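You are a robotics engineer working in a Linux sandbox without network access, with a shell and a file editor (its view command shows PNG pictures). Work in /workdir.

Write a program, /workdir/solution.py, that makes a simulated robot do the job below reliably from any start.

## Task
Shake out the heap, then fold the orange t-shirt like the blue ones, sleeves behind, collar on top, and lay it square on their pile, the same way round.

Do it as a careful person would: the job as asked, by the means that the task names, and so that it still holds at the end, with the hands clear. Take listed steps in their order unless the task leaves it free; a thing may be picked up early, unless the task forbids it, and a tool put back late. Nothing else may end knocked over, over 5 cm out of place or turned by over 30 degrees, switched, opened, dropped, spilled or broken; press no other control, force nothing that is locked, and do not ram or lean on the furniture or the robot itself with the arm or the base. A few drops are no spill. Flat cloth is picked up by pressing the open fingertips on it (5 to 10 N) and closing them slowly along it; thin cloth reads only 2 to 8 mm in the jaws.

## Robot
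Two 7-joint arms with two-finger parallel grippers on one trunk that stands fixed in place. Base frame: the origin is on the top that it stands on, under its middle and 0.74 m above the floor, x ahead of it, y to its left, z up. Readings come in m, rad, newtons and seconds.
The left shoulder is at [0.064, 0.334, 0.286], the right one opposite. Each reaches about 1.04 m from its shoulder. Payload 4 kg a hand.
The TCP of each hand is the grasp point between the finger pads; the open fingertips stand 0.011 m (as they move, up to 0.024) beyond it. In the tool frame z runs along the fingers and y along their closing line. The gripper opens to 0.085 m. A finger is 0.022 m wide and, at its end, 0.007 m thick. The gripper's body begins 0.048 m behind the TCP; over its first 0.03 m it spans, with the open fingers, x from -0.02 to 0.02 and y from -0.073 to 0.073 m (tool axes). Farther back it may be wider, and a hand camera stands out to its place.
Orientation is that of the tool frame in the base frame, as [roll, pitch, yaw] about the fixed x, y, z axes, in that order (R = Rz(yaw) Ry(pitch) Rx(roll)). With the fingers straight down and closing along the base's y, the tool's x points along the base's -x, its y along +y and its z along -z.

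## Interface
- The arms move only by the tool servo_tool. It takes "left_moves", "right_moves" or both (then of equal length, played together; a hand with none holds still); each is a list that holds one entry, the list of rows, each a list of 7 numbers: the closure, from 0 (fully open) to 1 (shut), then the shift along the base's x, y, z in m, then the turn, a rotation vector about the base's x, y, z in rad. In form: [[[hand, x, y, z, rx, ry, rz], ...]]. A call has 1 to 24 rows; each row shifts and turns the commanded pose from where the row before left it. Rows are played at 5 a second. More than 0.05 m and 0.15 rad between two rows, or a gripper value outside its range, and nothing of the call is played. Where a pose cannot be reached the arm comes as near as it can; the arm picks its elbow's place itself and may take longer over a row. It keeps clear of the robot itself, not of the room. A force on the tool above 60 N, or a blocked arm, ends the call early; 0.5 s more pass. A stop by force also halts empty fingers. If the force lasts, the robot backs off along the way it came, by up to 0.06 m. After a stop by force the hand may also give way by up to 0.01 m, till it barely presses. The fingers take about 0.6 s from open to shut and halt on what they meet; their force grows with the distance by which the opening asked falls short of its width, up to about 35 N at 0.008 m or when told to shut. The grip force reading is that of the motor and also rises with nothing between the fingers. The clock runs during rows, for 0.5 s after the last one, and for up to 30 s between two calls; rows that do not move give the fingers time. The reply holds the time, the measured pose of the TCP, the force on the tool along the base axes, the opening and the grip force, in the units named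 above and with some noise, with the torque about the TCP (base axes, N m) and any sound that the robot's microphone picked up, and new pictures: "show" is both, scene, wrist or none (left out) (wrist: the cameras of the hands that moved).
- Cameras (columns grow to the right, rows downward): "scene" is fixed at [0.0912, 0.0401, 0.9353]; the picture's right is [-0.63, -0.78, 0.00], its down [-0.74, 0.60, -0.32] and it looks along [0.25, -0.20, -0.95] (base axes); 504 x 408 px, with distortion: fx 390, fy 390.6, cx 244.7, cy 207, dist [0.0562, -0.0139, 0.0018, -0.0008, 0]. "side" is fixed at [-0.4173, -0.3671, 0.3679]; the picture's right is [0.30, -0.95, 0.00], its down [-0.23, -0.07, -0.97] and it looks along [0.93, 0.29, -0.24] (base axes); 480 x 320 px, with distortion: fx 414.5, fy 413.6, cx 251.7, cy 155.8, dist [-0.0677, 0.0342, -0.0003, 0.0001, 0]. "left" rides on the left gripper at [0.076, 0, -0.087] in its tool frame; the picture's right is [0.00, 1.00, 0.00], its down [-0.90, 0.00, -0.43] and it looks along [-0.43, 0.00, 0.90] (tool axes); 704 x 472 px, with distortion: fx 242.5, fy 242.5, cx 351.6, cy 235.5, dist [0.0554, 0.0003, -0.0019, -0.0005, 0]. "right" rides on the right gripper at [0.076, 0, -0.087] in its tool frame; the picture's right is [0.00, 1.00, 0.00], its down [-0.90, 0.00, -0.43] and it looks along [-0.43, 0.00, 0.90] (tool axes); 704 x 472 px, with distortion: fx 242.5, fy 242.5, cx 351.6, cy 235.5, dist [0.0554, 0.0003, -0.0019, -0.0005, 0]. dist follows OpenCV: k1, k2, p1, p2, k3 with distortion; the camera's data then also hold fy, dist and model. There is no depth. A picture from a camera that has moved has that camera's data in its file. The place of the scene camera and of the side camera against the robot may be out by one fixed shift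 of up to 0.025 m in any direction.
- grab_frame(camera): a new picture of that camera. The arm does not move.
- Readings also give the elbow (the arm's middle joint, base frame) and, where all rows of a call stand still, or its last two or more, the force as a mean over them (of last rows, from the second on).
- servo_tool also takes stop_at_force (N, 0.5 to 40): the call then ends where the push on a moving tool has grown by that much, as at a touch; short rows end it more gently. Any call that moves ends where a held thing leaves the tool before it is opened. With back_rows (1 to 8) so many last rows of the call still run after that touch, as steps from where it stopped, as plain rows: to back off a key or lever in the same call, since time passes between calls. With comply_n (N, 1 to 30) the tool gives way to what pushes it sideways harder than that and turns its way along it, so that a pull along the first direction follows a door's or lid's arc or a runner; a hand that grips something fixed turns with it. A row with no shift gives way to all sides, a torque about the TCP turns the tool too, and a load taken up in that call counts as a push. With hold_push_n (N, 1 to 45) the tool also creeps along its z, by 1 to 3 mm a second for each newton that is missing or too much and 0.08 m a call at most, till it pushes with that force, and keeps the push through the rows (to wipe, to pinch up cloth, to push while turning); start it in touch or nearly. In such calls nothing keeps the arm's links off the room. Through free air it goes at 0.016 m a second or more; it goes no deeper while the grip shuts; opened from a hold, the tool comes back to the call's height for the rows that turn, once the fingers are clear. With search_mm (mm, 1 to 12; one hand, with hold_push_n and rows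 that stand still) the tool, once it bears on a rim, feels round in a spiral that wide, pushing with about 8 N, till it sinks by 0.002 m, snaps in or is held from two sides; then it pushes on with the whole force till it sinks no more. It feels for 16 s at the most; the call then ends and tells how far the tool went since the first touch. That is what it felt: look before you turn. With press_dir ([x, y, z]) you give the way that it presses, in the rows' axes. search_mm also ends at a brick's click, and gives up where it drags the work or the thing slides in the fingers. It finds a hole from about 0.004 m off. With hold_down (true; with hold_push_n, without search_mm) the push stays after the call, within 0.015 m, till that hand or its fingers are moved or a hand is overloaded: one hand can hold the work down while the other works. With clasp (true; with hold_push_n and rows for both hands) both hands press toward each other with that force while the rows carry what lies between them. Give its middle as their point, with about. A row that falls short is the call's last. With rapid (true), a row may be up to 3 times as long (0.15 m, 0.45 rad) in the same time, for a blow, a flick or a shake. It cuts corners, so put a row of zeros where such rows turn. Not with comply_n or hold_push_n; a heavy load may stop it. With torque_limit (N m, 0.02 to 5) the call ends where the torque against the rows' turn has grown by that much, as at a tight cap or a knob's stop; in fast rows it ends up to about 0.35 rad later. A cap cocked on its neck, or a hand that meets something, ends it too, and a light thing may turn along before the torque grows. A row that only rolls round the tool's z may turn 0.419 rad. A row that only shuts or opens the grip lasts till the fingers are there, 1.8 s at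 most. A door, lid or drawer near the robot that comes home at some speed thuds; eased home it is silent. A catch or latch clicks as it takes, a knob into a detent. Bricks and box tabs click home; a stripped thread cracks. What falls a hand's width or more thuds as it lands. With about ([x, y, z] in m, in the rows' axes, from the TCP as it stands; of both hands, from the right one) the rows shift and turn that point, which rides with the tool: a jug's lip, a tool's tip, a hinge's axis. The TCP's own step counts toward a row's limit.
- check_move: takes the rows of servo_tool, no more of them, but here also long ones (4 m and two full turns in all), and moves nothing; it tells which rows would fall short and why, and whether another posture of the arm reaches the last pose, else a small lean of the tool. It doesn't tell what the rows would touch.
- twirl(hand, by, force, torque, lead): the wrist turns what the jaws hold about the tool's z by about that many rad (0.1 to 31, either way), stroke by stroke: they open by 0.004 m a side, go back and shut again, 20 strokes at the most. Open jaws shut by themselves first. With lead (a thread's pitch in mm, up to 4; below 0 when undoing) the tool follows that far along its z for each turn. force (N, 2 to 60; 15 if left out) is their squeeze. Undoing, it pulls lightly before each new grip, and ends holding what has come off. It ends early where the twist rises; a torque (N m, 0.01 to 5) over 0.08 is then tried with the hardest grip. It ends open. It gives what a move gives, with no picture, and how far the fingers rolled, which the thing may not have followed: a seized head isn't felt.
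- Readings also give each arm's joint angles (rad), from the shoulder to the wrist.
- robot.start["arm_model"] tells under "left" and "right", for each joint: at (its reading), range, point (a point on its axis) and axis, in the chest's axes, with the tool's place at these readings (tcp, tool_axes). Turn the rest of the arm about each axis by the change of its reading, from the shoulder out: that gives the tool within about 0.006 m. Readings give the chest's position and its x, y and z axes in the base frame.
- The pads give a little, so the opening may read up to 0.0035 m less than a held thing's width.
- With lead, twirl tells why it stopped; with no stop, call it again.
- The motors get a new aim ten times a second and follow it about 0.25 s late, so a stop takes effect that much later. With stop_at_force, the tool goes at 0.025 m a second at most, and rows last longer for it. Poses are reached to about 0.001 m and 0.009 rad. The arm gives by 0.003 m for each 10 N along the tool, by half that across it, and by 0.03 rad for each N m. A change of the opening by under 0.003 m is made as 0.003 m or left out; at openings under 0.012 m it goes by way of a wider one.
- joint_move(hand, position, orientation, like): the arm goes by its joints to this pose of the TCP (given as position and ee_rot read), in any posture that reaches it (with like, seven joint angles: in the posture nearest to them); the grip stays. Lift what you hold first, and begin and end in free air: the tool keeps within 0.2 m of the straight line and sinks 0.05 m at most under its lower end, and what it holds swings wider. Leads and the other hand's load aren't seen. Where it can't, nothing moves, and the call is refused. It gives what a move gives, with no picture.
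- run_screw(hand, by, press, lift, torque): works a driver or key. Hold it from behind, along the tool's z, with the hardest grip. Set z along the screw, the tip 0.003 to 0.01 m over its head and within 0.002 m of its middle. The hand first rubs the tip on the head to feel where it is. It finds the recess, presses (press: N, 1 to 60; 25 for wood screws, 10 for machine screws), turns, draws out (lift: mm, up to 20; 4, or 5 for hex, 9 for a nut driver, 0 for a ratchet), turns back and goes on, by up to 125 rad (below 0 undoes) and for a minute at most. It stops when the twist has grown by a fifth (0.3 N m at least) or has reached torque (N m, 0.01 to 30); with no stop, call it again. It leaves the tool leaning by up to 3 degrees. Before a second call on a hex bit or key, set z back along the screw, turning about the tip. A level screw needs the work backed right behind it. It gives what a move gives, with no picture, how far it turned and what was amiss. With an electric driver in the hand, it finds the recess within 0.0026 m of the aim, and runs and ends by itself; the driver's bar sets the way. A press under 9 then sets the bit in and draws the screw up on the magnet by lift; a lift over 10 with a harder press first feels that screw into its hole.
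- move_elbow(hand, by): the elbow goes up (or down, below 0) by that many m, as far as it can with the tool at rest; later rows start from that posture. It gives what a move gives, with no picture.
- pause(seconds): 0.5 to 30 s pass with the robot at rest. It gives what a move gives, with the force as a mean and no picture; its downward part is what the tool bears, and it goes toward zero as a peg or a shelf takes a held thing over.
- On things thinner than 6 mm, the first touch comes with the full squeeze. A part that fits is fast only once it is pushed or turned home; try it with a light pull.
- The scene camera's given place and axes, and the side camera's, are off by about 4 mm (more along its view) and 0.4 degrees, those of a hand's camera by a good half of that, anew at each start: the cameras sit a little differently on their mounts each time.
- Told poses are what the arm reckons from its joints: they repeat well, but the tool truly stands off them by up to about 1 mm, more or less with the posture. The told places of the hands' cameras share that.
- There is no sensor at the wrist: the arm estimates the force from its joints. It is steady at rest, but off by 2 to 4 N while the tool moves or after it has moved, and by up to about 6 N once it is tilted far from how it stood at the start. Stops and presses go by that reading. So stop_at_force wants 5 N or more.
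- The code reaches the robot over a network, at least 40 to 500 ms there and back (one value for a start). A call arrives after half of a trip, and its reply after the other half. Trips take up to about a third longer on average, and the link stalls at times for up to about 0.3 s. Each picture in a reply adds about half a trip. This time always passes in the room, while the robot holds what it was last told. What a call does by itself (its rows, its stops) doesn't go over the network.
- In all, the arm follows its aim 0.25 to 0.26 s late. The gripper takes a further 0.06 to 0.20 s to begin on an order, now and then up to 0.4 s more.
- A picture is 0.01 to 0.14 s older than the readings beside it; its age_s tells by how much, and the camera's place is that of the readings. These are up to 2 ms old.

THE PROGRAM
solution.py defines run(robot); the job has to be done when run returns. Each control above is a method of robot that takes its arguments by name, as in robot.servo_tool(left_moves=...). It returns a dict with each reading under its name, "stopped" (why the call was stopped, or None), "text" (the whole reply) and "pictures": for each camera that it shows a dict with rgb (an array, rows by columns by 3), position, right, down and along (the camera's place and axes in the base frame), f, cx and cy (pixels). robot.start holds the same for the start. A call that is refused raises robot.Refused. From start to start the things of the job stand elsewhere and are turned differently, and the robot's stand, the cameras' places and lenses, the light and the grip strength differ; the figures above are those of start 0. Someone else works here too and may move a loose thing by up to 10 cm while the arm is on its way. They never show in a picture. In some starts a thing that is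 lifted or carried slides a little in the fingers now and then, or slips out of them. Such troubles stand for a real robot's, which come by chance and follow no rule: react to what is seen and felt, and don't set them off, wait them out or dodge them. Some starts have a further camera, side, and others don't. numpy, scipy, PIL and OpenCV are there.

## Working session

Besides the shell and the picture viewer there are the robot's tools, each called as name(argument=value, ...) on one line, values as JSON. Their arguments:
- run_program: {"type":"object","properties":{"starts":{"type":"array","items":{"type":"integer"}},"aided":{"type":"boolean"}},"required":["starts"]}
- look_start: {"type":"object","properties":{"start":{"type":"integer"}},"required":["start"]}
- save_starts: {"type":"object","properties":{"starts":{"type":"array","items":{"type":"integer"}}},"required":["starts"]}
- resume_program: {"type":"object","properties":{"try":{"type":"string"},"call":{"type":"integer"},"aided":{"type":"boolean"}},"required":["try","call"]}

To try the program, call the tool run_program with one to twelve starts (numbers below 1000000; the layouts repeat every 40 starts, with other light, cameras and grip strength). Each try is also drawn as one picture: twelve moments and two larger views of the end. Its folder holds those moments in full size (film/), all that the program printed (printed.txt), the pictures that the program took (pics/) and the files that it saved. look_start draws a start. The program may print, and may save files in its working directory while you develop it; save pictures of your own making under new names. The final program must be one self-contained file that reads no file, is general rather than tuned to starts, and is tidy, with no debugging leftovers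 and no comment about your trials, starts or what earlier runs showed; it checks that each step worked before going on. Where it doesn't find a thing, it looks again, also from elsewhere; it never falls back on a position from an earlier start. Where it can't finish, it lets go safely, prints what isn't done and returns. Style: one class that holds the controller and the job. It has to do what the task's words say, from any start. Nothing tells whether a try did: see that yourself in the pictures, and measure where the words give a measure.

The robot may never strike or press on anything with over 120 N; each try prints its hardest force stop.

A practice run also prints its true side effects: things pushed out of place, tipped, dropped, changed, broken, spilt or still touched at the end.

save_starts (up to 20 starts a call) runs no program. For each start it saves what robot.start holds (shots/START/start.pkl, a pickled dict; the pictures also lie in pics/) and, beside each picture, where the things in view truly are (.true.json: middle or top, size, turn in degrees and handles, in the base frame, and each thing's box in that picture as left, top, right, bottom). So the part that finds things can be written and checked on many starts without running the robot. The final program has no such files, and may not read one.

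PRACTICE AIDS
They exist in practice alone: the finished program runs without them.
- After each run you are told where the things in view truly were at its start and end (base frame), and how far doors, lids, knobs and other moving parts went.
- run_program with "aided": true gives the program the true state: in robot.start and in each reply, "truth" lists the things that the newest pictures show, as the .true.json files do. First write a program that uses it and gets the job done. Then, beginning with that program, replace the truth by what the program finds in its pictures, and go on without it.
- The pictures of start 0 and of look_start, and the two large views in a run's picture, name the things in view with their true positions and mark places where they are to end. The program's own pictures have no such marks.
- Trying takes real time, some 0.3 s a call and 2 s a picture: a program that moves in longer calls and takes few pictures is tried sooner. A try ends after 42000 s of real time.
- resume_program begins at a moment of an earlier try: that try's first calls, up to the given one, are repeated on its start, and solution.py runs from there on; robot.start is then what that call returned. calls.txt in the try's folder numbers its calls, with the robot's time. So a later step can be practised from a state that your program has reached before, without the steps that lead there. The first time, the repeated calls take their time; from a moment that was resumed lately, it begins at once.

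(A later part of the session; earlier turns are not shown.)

```bash
cd /workdir; cat dev/p/1_head.py; cat dev/p/6_job.py | head -330
```

```text
"""Shake out a heaped t-shirt, fold it like the ones on the pile and lay it on them.

The heap is drawn out by its ends, then laid down by the sleeves and by the hem till it
lies flat and face down. Its sides are folded in. Hung from its shoulders, it is then
laid on the pile hem first, out to the far edge and back, so that the collar ends on top.
"""
import itertools
import re
from collections import namedtuple

import cv2
import numpy as np
from numpy.linalg import norm
from scipy import ndimage
from scipy.spatial.distance import cdist
from scipy.spatial.transform import Rotation

# The arms. Lengths are in m and angles in rad, in the base frame.
HANDS = ("left", "right")
ORDERS = (HANDS, HANDS[::-1])
OTHER = {"left": "right", "right": "left"}
SIDE = {"left": 1, "right": -1}
SHOULDER = {hand: np.array([0.06, 0.33 * SIDE[hand], 0.2857]) for hand in HANDS}
UPPER_ARM, FOREARM, HAND = 0.4208, 0.3143, 0.3095
OPEN = 0.085
HELD = 0.0012
YAW_RANGE = 2.7
IMPOSSIBLE = 120
TIME_LIMIT, LAST_RESTART = 1700, 1100

# A pose is the TCP's place, the heading of the hand camera's side, the tilt of the
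# wrist from the vertical as a vector along the table, and the opening of the jaws.
XY, XYZ, Z, YAW, LEAN, GAP = slice(0, 2), slice(0, 3), 2, 3, slice(4, 6), 6
LEANS = np.array([lean for lean in itertools.product(np.arange(-7, 8) * 0.13, repeat=2)
                  if norm(lean) < 0.95])

# Balls that cover a hand: towards its camera, across the jaws, towards the wrist, radius.
HAND_BALLS = np.array([
    (0, 0, 0, 0.018), (0, 0.03, 0.05, 0.026), (0, -0.03, 0.05, 0.026), (0, 0, 0.09, 0.042),
    (0, 0, 0.14, 0.042), (0, 0, 0.2, 0.04), (0, 0, 0.255, 0.043), (0, 0, 0.31, 0.058),
    (0.078, 0, 0.095, 0.025), (0.055, 0.022, 0.165, 0.028), (0.055, -0.022, 0.165, 0.028)])
ARM_RADII = np.r_[HAND_BALLS[:, 3], 0.046, 0.05, 0.056, 0.08, 0.058, 0.054, 0.05, 0.05]
IN_HAND, IN_UPPER_ARM = slice(0, len(HAND_BALLS)), slice(-3, None)

# Balls that cover the camera post and the foot of each arm: x, y, z, radius.
POST = np.array([(0, 0, 0.02, 0.046)]
                + [(x, 0, 0.09, 0.025) for x in np.arange(-0.09, 0.07, 0.0375)]
                + [(-0.28 * (z - 0.1), 0, z, 0.024) for z in np.arange(0.14, 0.85, 0.05)])
FEET = np.array([(*SHOULDER[hand][XY], z, radius) for hand in HANDS
                 for z, radius in ((0.04, 0.05), (0.11, 0.05), (0.18, 0.05), (0.2857, 0.065))])
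STAND = np.r_[POST, FEET]
UPRIGHTS = np.array([(0, 0), SHOULDER["left"][XY], SHOULDER["right"][XY]])

# The shirt lying flat, x across it and y from the hem to the collar.
HALF_WIDTH, LENGTH, STAR = 0.157, 0.42, np.array([0.0, 0.265])
HALF_OUTLINE = [(HALF_WIDTH, 0), (HALF_WIDTH, 0.255), (0.19, 0.248), (0.225, 0.335),
                (0.125, 0.385), (0.048, LENGTH), (0.02, 0.405)]
OUTLINE = np.array(HALF_OUTLINE + [(-x, y) for x, y in HALF_OUTLINE[::-1]])
RIM = np.concatenate([np.linspace(start, end, int(norm(end - start) / 0.006), endpoint=False)
                      for start, end in zip(OUTLINE, np.roll(OUTLINE, -1, 0))])
CORNERS = np.array([(-HALF_WIDTH, 0), (HALF_WIDTH, 0)])
CUFFS = np.array([(-0.215, 0.315), (0.215, 0.315)])
SHOULDER_GRIP = np.array([0.072, 0.352])

# The height of the pile, and how much of its width and length is too shaded to show blue.
PILE_HEIGHT, PILE_RIM = 0.042, np.array([0.004, 0.008])

# Pictures are redrawn as seen from above, on this grid.
CELL = 0.002
GRID = np.stack(np.meshgrid(np.arange(-0.2, 0.8, CELL), np.arange(-0.7, 0.7, CELL),
                            indexing="ij"), -1)
UPRIGHT_DISTANCE = norm(GRID[..., None, :] - UPRIGHTS, axis=-1).min(-1)

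# A place to pinch and the heading from it out of the cloth. At a tip the jaws close
# across that heading. At an edge they close along it, and only the outer finger moves.
# The leeway is how much farther in it may be pinched to spare the arm.
Spot = namedtuple("Spot", "point out at_edge gap leeway", defaults=(0.026,))
View = namedtuple("View", "rgb warmth seen table orange blue white")
Cloth = namedtuple("Cloth", "mask points outline star view")
Pile = namedtuple("Pile", "centre collar size")
Shape = namedtuple("Shape", "match face_up corners cuffs")
Flat = namedtuple("Flat", "hem ahead share")
Plan = namedtuple("Plan", "cost spots grasps choice")

# Where hands end a drag, its direction, and 1 or -1 as the first point is left or right.
Lay = namedtuple("Lay", "end drag side")
Laid = namedtuple("Laid", "hold lay")

# A way to hold the shirt and drag it down. It gives the most distance between the hands,
# the length that hangs, how far the held tips point ahead, and the sides allowed with their
# costs. The rest is in the lay's axes, for side 1: the boxes that need free table (half
# width, front, rear, weight), and the pairs of points to be pinched later. These are tips
# unless the way out of their edge is given. If handed, the first is the left hand's.
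Hold = namedtuple("Hold", "span drop splay sides boxes pairs")
Pair = namedtuple("Pair", "first second out handed", defaults=(None, False))
BY_ONE_TIP = Hold(
    0.0, 0.46, 1.57, sides=((1, 0),),
    boxes=((0.05, -0.05, -0.3, 0.1), (0.05, -0.33, -0.47, 0.3)),
    pairs=(Pair((0, 0), (0, -0.44)), Pair((0.04, 0), (0.04, -0.35)),
           Pair((-0.04, 0), (-0.04, -0.35))))
BY_A_FLAP = BY_ONE_TIP._replace(drop=0.45)
ROPES = (BY_ONE_TIP, BY_A_FLAP)
BY_THE_ENDS = Hold(
    0.5, 0.27, 0.0, sides=((1, 0), (-1, 0)),
    boxes=((0.235, 0.01, -0.1, 0.03), (0.13, -0.14, -0.29, 0.05)),
    pairs=(Pair((-0.22, -0.02), (0.1, -0.27)), Pair((-0.1, -0.27), (0.22, -0.02))))
BY_THE_SLEEVES = Hold(
    0.44, 0.3, 0.0, sides=((1, 0), (-1, 25)),
    boxes=((0.21, 0.01, -0.04, 0.02), (0.15, -0.08, -0.22, 0.03), (0.16, -0.27, -0.32, 0.2)),
    pairs=(Pair((-0.135, -0.27), (0.135, -0.27), (0, -1), True),))
BY_THE_HEM = Hold(
    0.305, 0.4, 0.8, sides=((-1, 0),),
    boxes=((0.1, 0.02, -0.37, 0.3), (0.155, 0.02, -0.33, 0.06), (0.21, -0.25, -0.32, 0.02),
           (0.05, -0.395, -0.395, 0.3)),
    pairs=(Pair((0.13, 0), (0.175, -0.28), (1, 0)), Pair((-0.13, 0), (-0.175, -0.28), (-1, 0)),
           Pair((-0.072, -0.352), (0.072, -0.352), (0, -1), True)))
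TO_CHANGE_HANDS = Hold(
    0.305, 0.4, 0.8, sides=((1, 30), (-1, 0)),
    boxes=((0.15, 0.02, -0.08, 0.2), (0.15, -0.12, -0.3, 0.02), (0.05, -0.38, -0.38, 0.02)),
    pairs=(Pair((-0.135, 0), (0.135, 0), (0, 1), True),))


class Setback(Exception):
    """A step did not have the effect that the next one needs."""


def wrap(angle):
    return (angle + np.pi) % (2 * np.pi) - np.pi


def unit(vector):
    return vector / np.maximum(norm(vector, axis=-1, keepdims=True), 1e-9)


def heading(vector):
    return np.arctan2(vector[..., 1], vector[..., 0])


def bearing(line):
    """The heading of a line from the right hand to the left, with no jump unless they cross."""
    return np.pi / 2 + wrap(heading(line) - np.pi / 2)


def towards(angle):
    return np.stack([np.cos(angle), np.sin(angle)], -1)


def left_of(vector):
    return np.stack([-vector[..., 1], vector[..., 0]], -1)


def place(origin, ahead, points):
    """Base coordinates of points given as (to the right, ahead) from an origin."""
    points = np.asarray(points, float)
    return origin + points[..., 1:] * ahead - points[..., :1] * left_of(ahead)


def local(origin, ahead, points):
    """The inverse of place."""
    offset = points - origin
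    return np.stack([-(offset * left_of(ahead)).sum(-1), (offset * ahead).sum(-1)], -1)


def excess(amount, scale):
    """A penalty for the part of an amount that lies above zero."""
    return (np.maximum(amount, 0) / scale) ** 2


def tangle(left, right):
    """A penalty for arms that come close, seen from above, with hands at these places."""
    shares = np.array([[0.4], [0.6], [0.8], [1]])
    left, right = (SHOULDER[hand][XY] + shares * (at[..., None, :] - SHOULDER[hand][XY])
                   for hand, at in zip(HANDS, (left, right)))
    return excess(0.125 - norm(left[..., None, :] - right[..., None, :, :], axis=-1)
                  .min((-1, -2)), 0.02)


def lookup(image, points):
    """The values of an image on the grid at places on the table."""
    index = np.rint((points - GRID[0, 0]) / CELL).astype(int)
    index = np.clip(index, 0, np.array(GRID.shape[:2]) - 1)
    return image[index[..., 0], index[..., 1]]


def disc(radius):
    return cv2.getStructuringElement(cv2.MORPH_ELLIPSE, (2 * round(radius / CELL) + 1,) * 2)


def grown(mask, radius):
    return cv2.dilate(mask.astype(np.uint8), disc(radius)) > 0


def despeckled(mask, radius):
    return cv2.morphologyEx(mask.astype(np.uint8), cv2.MORPH_OPEN, disc(radius)) > 0


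def largest(mask):
    labels, count = ndimage.label(mask)
    return labels == 1 + np.argmax(np.bincount(labels.ravel())[1:]) if count else mask


def hull(mask):
    filled = np.zeros(mask.shape, np.uint8)
    if mask.any():
        cv2.fillConvexPoly(filled, cv2.convexHull(cv2.findNonZero(mask.astype(np.uint8))), 1)
    return filled > 0


def area(mask):
    return np.count_nonzero(mask) * CELL ** 2


def fold_line(row):
    """How far from its middle the shirt is folded at a row. The hem end goes underneath."""
    return 0.086 + 0.02 * row


def pose(xy, z, yaw=0.0, lean=(0, 0), gap=OPEN):
    return np.r_[xy, z, yaw, lean, gap]


def moved(start, xy=None, z=None, yaw=None, lean=None, gap=None):
    """A copy of a pose, or of many, with some parts replaced."""
    result = np.array(start, float)
    for part, value in ((XY, xy), (Z, z), (YAW, yaw), (LEAN, lean), (GAP, gap)):
        if value is not None:
            result[..., part] = value
    return result


def rotation(poses):
    yaw, lean = poses[..., YAW, None], poses[..., LEAN]
    tilt = Rotation.from_rotvec(np.concatenate([left_of(lean), 0 * yaw], -1))
    return tilt * Rotation.from_rotvec(yaw * [0, 0, 1]) * Rotation.from_rotvec([np.pi, 0, 0])


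def fingertip(gap):
    """How far the fingertips stand beyond the TCP at an opening."""
    return np.sqrt(0.057 ** 2 - (gap / 2 - 0.006) ** 2) - 0.0327


def subdivided(starts, ways, step, turn):
    """Poses from the starts through the ways, no more than a step and a turn apart."""
    full = {hand: np.vstack([starts[hand], way]) for hand, way in ways.items()}
    counts = 0
    for way in full.values():
        change = np.diff(way, axis=0)
        tilt = norm(change[:, LEAN], axis=1)
        swing = np.hypot(abs(change[:, YAW]) + 0.45 * tilt, tilt)
        counts = np.maximum(counts, np.maximum(norm(change[:, XYZ], axis=1) / step, swing / turn))
    times = np.concatenate([index + np.linspace(0, 1, int(count) + 2)[1:]
                            for index, count in enumerate(counts)])
    return {hand: np.stack([np.interp(times, np.arange(len(way)), column) for column in way.T], 1)
            for hand, way in full.items()}
    # Spreading the shirt

    @staticmethod
    def tip(cloth, point, inset=0.018, gap=0.05, leeway=0.026):
        near = cloth.points[norm(cloth.points - point, axis=1) < 0.06]
        out = unit(point - near.mean(0))
        return Spot(point - inset * out, heading(out), False, gap, leeway)

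    def tips(self, cloth, origin):
        """The points of the shirt that stick out, those farthest from an origin first."""
        points = cloth.outline[cv2.convexHull(cloth.outline.astype(np.float32),
                                              returnPoints=False)[:, 0]]
        found = []
        for point in points[np.argsort(-norm(points - origin, axis=1))]:
            if all(norm(point - other) > 0.05 for other in found):
                found.append(point)
        return found

    @staticmethod
    def flap(cloth, held):
        """What sticks out most from the side of a shirt that hung from a point, if anything."""
        body = despeckled(cloth.mask, 0.034)
        depth = norm(cloth.points - held, axis=1)
        lengths = (CELL * ndimage.distance_transform_edt(~body)[cloth.mask]
                   * (depth > 0.13) * (depth < depth.max() - 0.07))
        return cloth.points[lengths.argmax()] if body.any() and lengths.max() > 0.006 else None

    def hem_spots(self, cloth, corners):
        along = unit(corners[1] - corners[0])
        out = left_of(along) * np.sign(left_of(along) @ (corners[0] - cloth.points.mean(0)))
        spots = []
        for corner, inward in zip(corners, (along, -along)):
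            points = local(corner + 0.024 * inward, out, cloth.points)
            edge = points[(abs(points[:, 0]) < 0.008) & (abs(points[:, 1]) < 0.06), 1]
            depth = 0.026 - (edge.max() if len(edge) else 0)
            spots.append(Spot(corner + 0.024 * inward - depth * out, heading(out), True, 0.036))
        return spots

    def released_corners(self, cloth, lay):
        """The corners of the hem that the hands have just laid down, if they lie clear."""
        corners = [self.tip_near(cloth, place(lay.end, lay.drag, (0.15 * x, 0.02)),
                                 unit(place(0, lay.drag, (x, 1)))) for x in (1, -1)]
        found = all(corner is not None for corner in corners)
        return corners if found and 0.22 < norm(corners[0] - corners[1]) < 0.35 else None

    def lays_since(self, holds):
        """The holds used since the last of some kinds."""
        return list(itertools.takewhile(lambda hold: hold not in holds,
                                        (laid.hold for laid in reversed(self.lays))))

    def offers(self, cloth):
        """The ways to take the shirt next, each with a cost for the work that then remains.

        What hangs lowest from any point is a corner or a cuff, and what hangs lowest from
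        that lies diagonally opposite. Held by these ends, the shirt opens but for one fold.
        Only the collar and the hem lead to each other; a sleeve between them is the way out.
        """
        hold, lay = self.last or (None, None)
        held = cloth.points.mean(0) if lay is None else lay.end + 0.3 * bool(hold.span) * lay.drag
        tips = self.tips(cloth, held)[:5]
        for tip in tips:
            shorter = norm(tips[0] - held) - norm(tip - held)
            yield 200 + 300 * shorter, BY_ONE_TIP, [self.tip(cloth, tip, 0.016, leeway=0.052)]
        if lay is None:
            return
        if hold == BY_ONE_TIP and cdist(cloth.outline, cloth.outline).max() < 0.43:
            flap = self.flap(cloth, held)
            if flap is not None:
                yield 180, BY_A_FLAP, [self.tip(cloth, flap, 0.016)]

        first = self.tips(cloth, tips[0])[0]
        ends = first, self.tips(cloth, first)[0]
        used = self.lays_since(ROPES)
        shape = self.recognise(cloth, lay.drag) if hold.span else None
        doubt = 300 * max(0.9 - shape.match, 0) if shape else 0
        tries = len(self.lays_since([BY_THE_ENDS]))
        if norm(ends[0] - ends[1]) > 0.44 - 0.008 * max(tries - 4, 0) * (shape is None):
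            yield (100 + 50 * used.count(BY_THE_ENDS) + doubt, BY_THE_ENDS,
                   [self.tip(cloth, end) for end in ends])
        if hold in (BY_THE_HEM, TO_CHANGE_HANDS) and not (shape.match > 0.85 and shape.corners):
            if corners := self.released_corners(cloth, lay):
                shape, doubt = Shape(1, area(cloth.star) > 0.0003, corners, None), 15
        if shape is None or shape.match < 0.7:
            return

        face_up = shape.face_up
        if face_up is None:
            face_up = bool(hold == BY_THE_SLEEVES and lay.side < 0)
        order = slice(None, None, -1 if face_up else 1)
        if shape.cuffs:
            yield (45 + 40 * used.count(BY_THE_SLEEVES) + doubt, BY_THE_SLEEVES,
                   [self.tip(cloth, cuff, 0.022, 0.06) for cuff in shape.cuffs[order]])
        if shape.corners:
            clean = area(cloth.mask) > (0.098 if hold == BY_THE_ENDS else 0.088)
            cost = (30 if clean else 60) * used.count(BY_THE_HEM) + 70 * (not clean) + doubt
            spots = self.hem_spots(cloth, shape.corners[order])
            yield cost + 30 * face_up, BY_THE_HEM, spots
            yield cost + 35 + 30 * used.count(TO_CHANGE_HANDS), TO_CHANGE_HANDS, spots

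    def choose_lay(self, cloth):
        """The cheapest offer and its plan.

        So that setbacks do not recur, they blur the costs and add to those of missed spots.
        """
        offers = []
        for cost, hold, spots in self.offers(cloth):
            cost += 100 * any(norm(spot.point - point) < 0.03 for spot in spots for point in self.missed)
            offers.append((cost + self.random.uniform(0, 10 * self.setbacks), hold, spots))
        least, best = np.inf, None
        for cost, hold, spots in sorted(offers, key=lambda offer: offer[0]):
            if cost + 5 < least:
                plan = self.plan_lay(hold, spots)
                if plan.spots and cost + plan.cost < least:
                    least, best = cost + plan.cost, (hold, plan)
        if best is None:
            raise Setback("the shirt lies out of reach")
        return best

    def spread(self):
        """Shake the shirt out and lay it down till it is flat and face down, with room to fold."""
        cloth = self.look()
        while self.reading["t"] < TIME_LIMIT:
            hold, plan = self.choose_lay(cloth)
            cloth = self.lay(cloth, hold, plan)
            if hold == BY_THE_HEM:
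                flat = self.fit_flat(cloth, self.fit_flat(cloth, -plan.choice.drag).ahead)
                side = self.free_side(cloth.points.mean(0), flat.ahead)
                if (self.is_flat(cloth, flat, side)
                        and self.fold_costs(cloth.points, flat, [side])[0] < IMPOSSIBLE):
                    return cloth, flat, side
        raise Setback("the shirt does not lie flat")

    def is_flat(self, cloth, flat, side):
        """Whether the shirt lies face down with its sleeves out, judged less strictly in time.

        The side that is not the free one may lean on the pile.
        """
        leniency = min(self.lays_since(ROPES).count(BY_THE_HEM) - 1, 3)
        x = side * local(flat.hem, flat.ahead, cloth.points)[:, 0]
        return (area(cloth.star) < 0.0003 and flat.share > 0.94 - 0.03 * leniency
                and min(x.max(), 0.025 * self.meets_pile(cloth) - x.min()) > 0.16 - 0.002 * leniency)

    def fold_costs(self, points, flat, sides=(1, -1)):
        """The costs of folding in sides of a flat shirt, and of stacking it."""
        plans = [self.plan_side(points, flat, side) for side in sides] + [self.plan_stack(flat)]
        return [plan.cost if plan else IMPOSSIBLE for plan in plans]

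    # Folding

    @staticmethod
    def edge_spot(flat, point, out, gap, leeway=0.0):
        """A spot at an edge, given in the shirt's axes."""
        return Spot(place(flat.hem, flat.ahead, point), heading(place(0, flat.ahead, out)), True,
                    gap, leeway)

    @staticmethod
    def swing(spots, grasps, choice, further=(0, 0)):
        """Ways that fold pinched spots over, about the fold line or one `further` in.

        The hands rise and sink as fast as they advance, so that the fold rolls into place.
        """
        flat, side = choice
        inward = side * left_of(flat.ahead)
        ways = {}
        for hand, extra in zip(spots, further):
            grasp = grasps[hand]
            pinched = grasp[XY] - 0.022 * grasp[LEAN]
            column, row = local(flat.hem, flat.ahead, pinched)
            flap = max(side * column - fold_line(row) + 0.0055 + extra, 0.0125)
            apex = min(0.5 + 0.007 / flap, 0.7)
            low, high = grasp[Z] + 0.015, max(flap + 0.025, grasp[Z] + 0.017)
            shares, heights = np.array([
                (0, low), (apex / 2, (low + high) / 2), (apex, high), (apex, high),
                ((apex + 1) / 2, (high + 0.037) / 2 + 0.1 * flap), (1, 0.037)]).T
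            end = moved(grasp, pinched + 2 * flap * inward, lean=0.3 * inward)
            ways[hand] = moved(grasp + np.outer(shares, end - grasp), z=heights)
        return ways

    def plan_side(self, points, flat, side):
        """How to fold in what lies beyond the fold line on one side; None if nothing does."""
        x, y = (local(flat.hem, flat.ahead, points) * (side, 1)).T
        beyond = x > fold_line(y) + 0.024
        rows = []
        if np.sum(beyond & (y < 0.2)) > 10:
            rows.append(max(y[beyond].min(), -0.005) + 0.022)
        if np.sum(beyond & (y >= 0.2)) > 10:
            rows.append(y[np.argmax((x + 0.4 * y) * beyond * (y >= 0.2))] - 0.024)
        if len(rows) == 2 and rows[1] - rows[0] < 0.13:
            del rows[0]
        spots = []
        for row in rows:
            flap = max(x[abs(y - row) < 0.008].max() - 0.026 - fold_line(row), 0.005)
            spots.append(self.edge_spot(flat, (side * (fold_line(row) + flap), row), (side, 0),
                                        0.036, np.clip(flap - 0.04, 0.013, 0.039)))
        return self.plan(spots, lambda hands: [(0, (flat, side))], self.swing) if spots else None

    def fold_over(self, plan):
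        """Swing what the hands hold over, and back and over again if the fold lies amiss."""
        grasps, further = dict(self.at), np.zeros(len(plan.spots))
        ways = self.swing(plan.spots, grasps, plan.choice, further)
        self.follow(ways, step=0.025)
        for _ in range(2):
            errors = np.array([self.overhang(hand, *plan.choice) for hand in plan.spots])
            better = np.clip(further + np.clip(errors, -0.01, 0.015), -0.012, 0.02)
            if abs(better - further).max() < 0.005:
                return
            further, back = better, {hand: way[-2:0:-1] for hand, way in ways.items()}
            ways = self.swing(plan.spots, grasps, plan.choice, further)
            self.follow({hand: np.vstack([back[hand], way[2:]]) for hand, way in ways.items()},
                        step=0.025)

    def look_at_flat(self, flat):
        """Find the shirt, and make sure that its middle still lies where it should."""
        cloth = self.look(place(flat.hem, flat.ahead, [(0, 0), (0, LENGTH)]))
        middle = list(itertools.product((-0.05, 0, 0.05), np.linspace(0.03, 0.35, 8)))
        if lookup(cloth.mask, place(flat.hem, flat.ahead, middle)).mean() < 0.85:
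            raise Setback("the shirt no longer lies flat")
        return cloth

    def fold_side(self, cloth, flat, side):
        """Fold one side in, with its sleeve, till nothing of it is left outside."""
        for _ in range(3):
            plan = self.plan_side(cloth.points, flat, side)
            if plan is None:
                break
            self.pinch(cloth, plan)
            try:
                self.fold_over(plan)
                self.smooth_out(plan.spots, 0.016 * side * left_of(flat.ahead))
            except Setback:
                self.let_go(lay_out=False)
            cloth = self.look_at_flat(flat)
        return cloth

    @staticmethod
    def slide(spots, grasps, choice):
        """Ways that draw the shirt along the table from one set of axes to another.

        A hand that pulls the way it has pinched goes farther by what its pinch has gathered.
        """
        flat, goal = choice
        across = left_of(goal.ahead)
        shares, rises = np.array([(0.05, 0.008), (0.5, 0.01), (0.95, 0.01), (1, 0.005)]).T
        ways = {}
        for hand, spot in spots.items():
            grasp = grasps[hand]
            end = moved(grasp, place(goal.hem, goal.ahead, local(flat.hem, flat.ahead, grasp[XY]))
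                        + 0.016 * (towards(spot.out) @ across) * across,
                        yaw=grasp[YAW] + wrap(heading(goal.ahead) - heading(flat.ahead)))
            ways[hand] = moved(grasp + np.outer(shares, end - grasp), z=grasp[Z] + rises)
        return ways

    def plan_slide(self, cloth, flat, side, unfolded):
        """How to draw the shirt by a folded side to where the `unfolded` ones lie clear.

        The shoulder is pinched from its end, since a pinch from the side would lift the sleeve.
        """
        x, y = RIM.T
        outline = np.c_[np.where(np.isin(np.sign(x), unfolded), x,
                                 np.clip(x, -fold_line(y), fold_line(y))), y]
        hip, shoulder = side * (self.side_edge(cloth, flat, side, (0.06, 0.35)) - (0.026, 0.022))
        row = self.end_edge(cloth, flat, [shoulder])[0] - 0.036
        spots = [self.edge_spot(flat, (hip, 0.06), (side, 0), 0.036),
                 self.edge_spot(flat, (shoulder, row), (0, 1), 0.046)]
        held = np.array([(hip + side * 0.016, 0.06), (shoulder, row)])
        options = []
        for distance, slant, turn in itertools.product(
                np.arange(0.03, 0.14, 0.02), np.linspace(-0.6, 0.6, 5), np.linspace(-0.24, 0.24, 7)):
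            ahead = towards(heading(flat.ahead) + turn)
            middle = place(flat.hem, flat.ahead, (side * distance, 0.2 + slant * distance))
            goal = Flat(middle - 0.2 * ahead, ahead, flat.share)
            points, ends = (place(goal.hem, goal.ahead, part) for part in (outline, held))
            cost = (excess(0.035 - self.pile_distance(points).min(), 0.012)
                    + self.clutter(points).max() + self.footing(ends).sum()
                    + 150 * distance ** 2 + 8 * slant ** 2 + 40 * turn ** 2)
            if abs(turn) * 0.2 < distance and cost < IMPOSSIBLE:
                ease = min(sum(lookup(self.ease[hand][0], end) for hand, end in zip(order, ends))
                           for order in ORDERS)
                grasps = self.grasp_choices(dict(zip(HANDS, self.shoulder_spots(goal))))
                options.append((cost + ease + min(40, *(each for each, _ in grasps)), cost, goal, points))
        options.sort(key=lambda option: option[0])
        choices = [(cost + np.minimum(self.fold_costs(points, goal, unfolded), 40).sum(), (flat, goal))
                   for _, cost, goal, points in options[:12]]
        return self.plan(spots, lambda hands: choices, self.slide)

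    def draw_aside(self, cloth, flat, side, unfolded=()):
        """Slide the shirt to a better place, if that can be done. Returns it with its axes."""
        plan = self.plan_slide(cloth, flat, side, unfolded)
        if plan.spots is None:
            return cloth, flat
        self.pinch(cloth, plan)
        self.follow(self.slide(plan.spots, self.at, plan.choice), step=0.025)
        self.release({hand: 0.018 * towards(spot.out) for hand, spot in plan.spots.items()}, gap=0.042)
        cloth = self.look_at_flat(plan.choice[1])
        return cloth, self.fit_fold(cloth, plan.choice[1], side)

    def fold_sides(self, cloth, flat, side):
        """Fold both sides in, the free one first. Returns the strip that is left, and its axes.

        Drawing the shirt clear of the pile in between also pulls its other side flat.
        """
        cloth = self.fold_side(cloth, flat, side)
        flat = self.fit_fold(cloth, flat, side)
        if self.meets_pile(cloth):
            cloth, flat = self.draw_aside(cloth, flat, side, [-side])
        if self.fold_costs(cloth.points, flat, [-side])[0] > 50:
            cloth, flat = self.draw_aside(cloth, flat, side, [-side])
        for each in (-side, side):
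            cloth = self.fold_side(cloth, flat, each)
        if self.plan_stack(self.fit_strip(cloth, flat)).cost > 35:
            cloth, flat = self.draw_aside(cloth, flat, -side)
        strip = self.fit_strip(cloth, flat)
        if strip.share < 0.85 or area(cloth.star) > 0.001:
            raise Setback("the sides are not folded in evenly")
        return cloth, strip

    # Stacking

    def stack_path(self, row, neck):
        """The path of the shoulders, pinched at a row of the strip, as it is laid on the pile.

        The hem lands where it leaves just enough cloth to reach the far edge and, from
        there, the near one.
        """
        edge = self.pile.size[1] / 2
        landing, end = neck - 3 * edge - 0.038, edge - (neck - row) + 0.012
        path = [(landing, row + 0.075, 0), (landing, row + 0.045, 0), (-edge - 0.022, row - 0.135, 0),
                (-edge + 0.045, row - 0.17, 0), (end - 0.075, 0.143, -0.1), (end - 0.03, 0.083, -0.2),
                (end, 0.036, -0.3)]
        return np.array(path) + (0, PILE_HEIGHT, 0)
```

```bash
cd /workdir; sed -n 330,450p dev/p/6_job.py; cat dev/p/5_hand.py
```

```text
        return np.array(path) + (0, PILE_HEIGHT, 0)

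    def lay_on_pile(self):
        return Lay(self.pile.centre, -self.pile.collar, 1)

    def stack_ways(self, spots, grasps, choice):
        """Ways that peel the strip off the table, carry it to the pile and lay it down."""
        path, peel = choice
        span = norm(spots["left"].point - spots["right"].point) + 0.004
        down = self.hang_poses(spots, grasps, self.lay_on_pile(), span, None, path)
        shares, rises = np.array([(0, 0.06), (0.6, 0.55), (1, 1)]).T
        up = {hand: moved(np.tile(grasp, (3, 1)), grasp[XY] + np.outer(shares, peel),
                          grasp[Z] + rises * (path[0, 1] - grasp[Z]))
              for hand, grasp in grasps.items()}
        over = self.carry({hand: up[hand][-1] for hand in HANDS},
                          {hand: down[hand][0] for hand in HANDS})
        return {hand: np.vstack([up[hand], over[hand][2:-1], down[hand]]) for hand in HANDS}

    def shoulder_spots(self, strip, grip=SHOULDER_GRIP):
        return [self.edge_spot(strip, grip * (side, 1), (0.1 * side, 1), 0.072) for side in (-1, 1)]

    def plan_stack(self, strip, grip=SHOULDER_GRIP, neck=LENGTH):
        path = self.stack_path(grip[1], neck)
        choices = [(cost, (path, -peel * strip.ahead))
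                   for cost, peel in ((0, 0.26), (3, 0.18), (7, 0.1))]
        return self.plan(self.shoulder_spots(strip, grip), lambda hands: choices, self.stack_ways)

    def double_over(self, ways):
        """Lay the hanging strip out to the far edge of the pile, and back over itself.

        A hem end that lands over a side of the pile is lifted and landed farther in.
        """
        def go(stations, shifts):
            aside = place(0, self.pile.collar, np.outer(shifts, (1, 0)))
            self.follow({hand: moved(way[stations], way[stations, XY] + aside)
                         for hand, way in ways.items()}, step=0.033)

        half, shift = self.pile.size[0] / 2, 0.0
        for retries in (2, 1, 0):
            go([1, 2], (shift, 0.6 * shift))
            left, right = self.landed()
            if not retries or max(-left, right) < half + 0.004:
                break
            before, shift = shift, np.clip(shift - (left + right) / 2, -0.03, 0.03)
            go([1, 0, 0], (before, before, shift))
            self.reading = self.robot.pause(seconds=1.0)
        cover = np.clip((min(left, -half) + max(right, half)) / 2, -0.008, 0.008)
        go([3, 4, 5, 6], (0.4 * shift, cover, cover, cover))

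    def stack(self, cloth, strip):
        """Hang the strip from its shoulders and fold it in half as it is laid on the pile."""
        x, y = local(strip.hem, strip.ahead, cloth.points).T
        column = np.clip(abs(np.percentile(x[y > y.max() - 0.09], (1, 99))).mean() - 0.022,
                         0.066, 0.078)
        row = self.end_edge(cloth, strip, (-column, column)).mean() - 0.058
        self.find_pile(self.pile.centre)
        plan = self.plan_stack(strip, np.array([column, row]), y.max())
        self.pinch(cloth, plan)
        ways, path = self.stack_ways(plan.spots, self.at, plan.choice), plan.choice[0]
        self.follow({hand: way[:1 - len(path)] for hand, way in ways.items()}, step=0.04)
        self.raise_elbows()
        self.reading = self.robot.pause(seconds=1.0)
        span = self.stretch(2 * column + 0.004)
        self.double_over(self.hang_poses(plan.spots, plan.grasps, self.lay_on_pile(), span, None, path))
        self.smooth_out(HANDS, 0.065 * self.pile.collar)

    def look_at_pile(self):
        corners = np.array([(-0.5, -0.5), (0.5, 0.5)]) * self.pile.size
        return self.look(place(self.pile.centre, self.pile.collar, corners), PILE_HEIGHT + 0.012)

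    def is_neat(self, cloth):
        """Whether the shirt covers the pile, print up and centred, with nothing sticking out."""
        points, star = (local(self.pile.centre, self.pile.collar, GRID[mask])
                        for mask in (cloth.mask, cloth.star))
        low, high = np.percentile(points, (1, 99), axis=0)
        misses = np.r_[low + self.pile.size / 2, high - self.pile.size / 2]
        beside = self.blue_mask(cloth.view) & ~grown(cloth.mask, 0.03)
        return (abs(misses).max() < 0.021 and abs(high - low - self.pile.size).max() < 0.023
                and (np.maximum(low - points, points - high) < 0.014).all()
                and area(beside) < 0.0005 and area(cloth.star) > 0.003
                and abs(star.mean(0) - (low + high) / 2)[0] < 0.022)

    def do_job(self):
        if self.pile is None:
            self.survey()
        while True:
            self.stack(*self.fold_sides(*self.spread()))
            if self.is_neat(self.look_at_pile()):
                return
            if self.reading["t"] > LAST_RESTART:
                print("The shirt lies folded on the pile, but not squarely.")
                return

    def attempt(self, step, *arguments):
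        """Take a step. Returns what went wrong, if anything."""
        try:
            step(*arguments)
        except (Setback, self.robot.Refused, ValueError) as setback:
            return setback
        return None

    def work(self):
        """Do the job, starting over after a setback for as long as there is time."""
        while setback := self.attempt(self.do_job):
            self.attempt(self.let_go)
            self.setbacks += 1
            if self.reading["t"] > TIME_LIMIT or self.setbacks > 20:
                print(f"The shirt is not neatly folded on the pile: {setback}.")
                break
        self.attempt(self.play, {hand: [moved(here, z=max(here[Z], 0.25))]
                                 for hand, here in self.at.items()})


def run(robot):
    ShirtFolder(robot).work()
    # Handling the cloth

    def approach(self, goals):
        """Bring hands over their goals, squaring the arms while the hands are still apart."""
        poses = {hand: self.parked(hand) for hand in HANDS}
        for hand, goal in goals.items():
            aside = (0, 0.05 * SIDE[hand] * (len(goals) - 1))
            poses[hand] = moved(goal, goal[XY] + aside, 0.19)
        self.travel(poses, fixed_end=False)
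        for hand in goals:
            self.square_arm(hand)
        self.move({hand: [moved(goal, z=goal[Z] + 0.1)] for hand, goal in goals.items()})

    def touch_down(self, goals):
        """Lower open hands to their goals, or till they bear on something."""
        goals = dict(goals)
        while goals and self.play({hand: [goal] for hand, goal in goals.items()},
                                  step=0.02, stop_at_force=12):
            del goals[max(goals, key=lambda hand: self.reading[hand + "_force"][2])]

    def pinch(self, cloth, plan):
        """Press the open fingertips on the cloth and close them along it."""
        if plan.spots is None:
            raise Setback("the shirt lies out of reach")
        spots, grasps = dict(plan.spots), dict(plan.grasps)
        for attempt in range(3):
            starts = {}
            for hand, spot in spots.items():
                grasp = grasps[hand]
                rise = (fingertip(spot.gap) + 0.002 - 0.0255) * np.cos(norm(grasp[LEAN]))
                starts[hand] = moved(grasp, grasp[XY] + self.sweep(spot, grasp), grasp[Z] + rise,
                                     gap=spot.gap)
            if attempt == 0:
                self.approach(starts)
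                if not all(self.still_there(cloth, hand, spots[hand].point) for hand in spots):
                    if area(self.look(cloth.outline).mask ^ cloth.mask) > 0.25 * area(cloth.mask):
                        self.last = None
                        raise Setback("the shirt has been moved")
                    self.approach(starts)
            self.move({hand: [moved(start, z=start[Z] + 0.045)] for hand, start in starts.items()})
            self.last = None
            self.touch_down(starts)
            self.move({hand: self.closing(starts[hand], grasps[hand], self.at[hand][Z])
                       for hand in spots})
            spots = {hand: spot._replace(gap=spot.gap + 0.012)
                     for hand, spot in spots.items() if not self.holds(hand)}
            if not spots:
                return
            self.move({hand: [moved(self.at[hand], z=self.at[hand][Z] + rise, gap=spot.gap)
                              for rise in (0.01, 0.02, 0.045)] for hand, spot in spots.items()})
            for hand, spot in spots.items():
                grasps[hand] = moved(grasps[hand], grasps[hand][XY] - 0.01 * towards(spot.out))
        raise Setback("the fingers found no cloth")

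    @staticmethod
    def closing(start, grasp, z):
        """The way of a pinch. The hand rises as the closing fingers grow longer.

        It sways a little, because rows that only work the grip last much longer.
        """
        shares = np.array([0.2, 0.4, 0.6, 0.8, 1, 1, 1])
        way = start + shares[:, None] * (grasp - start)
        way[:5, XY] += 0.0008 * np.outer((-1, 1, -1, 1, -1), towards(grasp[YAW]))
        return moved(way, z=z + np.sqrt(shares) * (grasp[Z] - start[Z]))

    def release(self, aways, gap=0.036, loosen=0.0):
        """Open hands a little and draw them off the cloth, each by its own way.

        As they rise they close in by `loosen`, in case the hem lies taut round a finger of each.
        """
        steps = ((0.1, 0, 0.0015, 1 / 3), (0.2, 0, 0.003, 2 / 3), (0.3, 0, 0.0045, 1),
                 (0.5, 0, 0.01, 1), (0.75, 0, 0.017, 1), (1, 0.3, 0.035, 1), (1, 1, 0.06, 1),
                 (1, 1, 0.1, 1))
        middle = np.mean([self.at[hand][XY] for hand in aways], 0)
        ways = {}
        for hand, away in aways.items():
            here = self.at[hand]
            inward = loosen * unit(middle - here[XY])
            ways[hand] = [moved(here, here[XY] + off * away + closer * inward, here[Z] + rise,
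                                gap=opening * gap) for off, closer, rise, opening in steps]
        self.play(self.route(ways)[1])

    def smooth_out(self, hands, stroke):
        """Open hands and stroke out the creases that they have pinched."""
        steps = ((0, 0.001, 0.011), (0.02, 0.002, 0.022), (0.04, 0.002, 0.022), (0.33, 0.002, 0.022),
                 (0.66, 0.002, 0.022), (1, 0.004, 0.022), (1.2, 0.02, 0.03), (1.3, 0.06, 0.04),
                 (1.3, 0.1, 0.04))
        self.play(self.route({
            hand: [moved(self.at[hand], self.at[hand][XY] + share * stroke, self.at[hand][Z] + rise,
                         gap=gap) for share, rise, gap in steps] for hand in hands})[1])

    def follow(self, ways, step=0.047):
        """Take what the hands hold along their ways, and over the pile where they cross it."""
        ways = subdivided(self.at, self.route(ways)[1], step, 0.14)
        for way in ways.values():
            floor = np.interp(self.pile_distance(way[:, XY]), (0.03, 0.065), (PILE_HEIGHT + 0.032, 0))
            way[:, Z] = np.maximum(way[:, Z], floor)
        self.move(ways)

    def stretch(self, limit):
        """Part the hands till the cloth between them is just taut. Returns their distance."""
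        while True:
            line = self.at["left"][XY] - self.at["right"][XY]
            forces = np.subtract(self.reading["right_force"], self.reading["left_force"])
            slack = 3.5 - forces[XY] @ unit(line) / 2
            widen = min(0.012 if slack > 0 else slack / 600, limit - norm(line))
            if abs(widen) > 0.003:
                self.move({hand: [moved(here, here[XY] + SIDE[hand] * unit(line) * widen / 2)]
                           for hand, here in self.at.items()})
            if widen < 0.012:
                return norm(self.at["left"][XY] - self.at["right"][XY])

    def shake(self, hands):
        z = self.at[hands[0]][Z]
        top = np.clip(0.5, z, z + 0.05)
        self.move({hand: [moved(self.at[hand], z=height)
                          for height in (top, top - 0.11, top, top - 0.11, z)] for hand in hands},
                  step=0.13)

    @staticmethod
    def drag_path(drop):
        return [(drop + 0.02, drop + 0.08, 0), (drop - 0.08, drop - 0.03, 0),
                (drop / 2 - 0.02, drop / 2 + 0.015, 0.1), (0.04, 0.06, 0.3), (0, 0.032, 0.3)]

    def plan_lay(self, hold, spots):
        def ways(spots, grasps, lay):
            down = self.hang_poses(spots, grasps, lay, hold.span, hold.splay,
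                                   self.drag_path(hold.drop))
            up = self.carry(grasps, {hand: way[0] for hand, way in down.items()})
            return {hand: np.vstack([up[hand][1::2], down[hand][1:]]) for hand in spots}

        def choices(hands):
            return [(cost + 6 * sum(laid.lay is lay for laid in self.lays), lay)
                    for cost, lay in self.lay_places(hold, hands)]

        return self.plan(spots, choices, ways)

    def lay(self, cloth, hold, plan):
        """Pick the shirt up, shake it out and drag it down. Returns it as it then lies."""
        self.lays.append(Laid(hold, plan.choice))
        self.missed += [spot.point for spot in plan.spots.values()]
        self.pinch(cloth, plan)
        self.missed.clear()
        hands, lay, path = list(plan.spots), plan.choice, self.drag_path(hold.drop)
        span = min(norm(self.at[hands[0]][XY] - self.at[hands[-1]][XY]), hold.span)
        hung = self.hang_poses(plan.spots, plan.grasps, lay, span, hold.splay, path)
        self.follow(self.carry(self.at, {hand: way[0] for hand, way in hung.items()}))
        self.raise_elbows()
        if len(hands) == 2:
            span = self.stretch(hold.span)
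        self.shake(hands)
        down = self.hang_poses(plan.spots, plan.grasps, lay, span, hold.splay, path[1:])
        inward = {hand: 0.005 * unit(lay.end - way[-1, XY]) for hand, way in down.items()}
        for hand in hands:
            down[hand][-1, XY] += inward[hand]
        self.follow(down)
        self.release({hand: 0.014 * lay.drag + 1.5 * inward[hand] for hand in hands},
                     loosen=0.02 * (span > 0.2))
        self.last = self.lays[-1]
        return self.look(place(lay.end, lay.drag, [
            (x, y) for x in (-hold.span / 2, hold.span / 2) for y in (0.02, -hold.drop)]))

    def let_go(self, lay_out=True):
        """Bring down whatever the hands still hold, and open them."""
        hands = [hand for hand in HANDS if self.holds(hand)]
        empty = [hand for hand in HANDS if hand not in hands]
        if empty:
            self.play({hand: [moved(self.at[hand], z=self.at[hand][Z] + rise, gap=0.05)
                              for rise in (0.01, 0.02, 0.05)] for hand in empty})
        if hands:
            if lay_out and len(hands) == 1 and self.at[hands[0]][Z] > 0.09:
                self.attempt(self.drag_down, hands[0])
            places = np.array([self.at[hand][XY] for hand in hands])
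            z = 0.04 + PILE_HEIGHT * (self.pile_distance(places).min() < 0.04)
            self.play(self.route({hand: [moved(self.at[hand], z=z, lean=(0, 0))]
                                  for hand in hands})[1])
            self.release(dict.fromkeys(hands, np.zeros(2)), gap=0.06)

    def drag_down(self, hand):
        """Lay the shirt that hangs from one hand out on free table."""
        self.travel({OTHER[hand]: self.parked(OTHER[hand])})
        lay = self.lay_places(BY_ONE_TIP, (hand,))[0][1]
        way = self.hang_poses({hand: None}, self.at, lay, 0, None,
                              self.drag_path(BY_ONE_TIP.drop))[hand]
        self.follow({hand: np.vstack([self.carry(self.at, {hand: way[0]})[hand], way[1:]])})
        self.centre = lay.end - 0.2 * lay.drag
```

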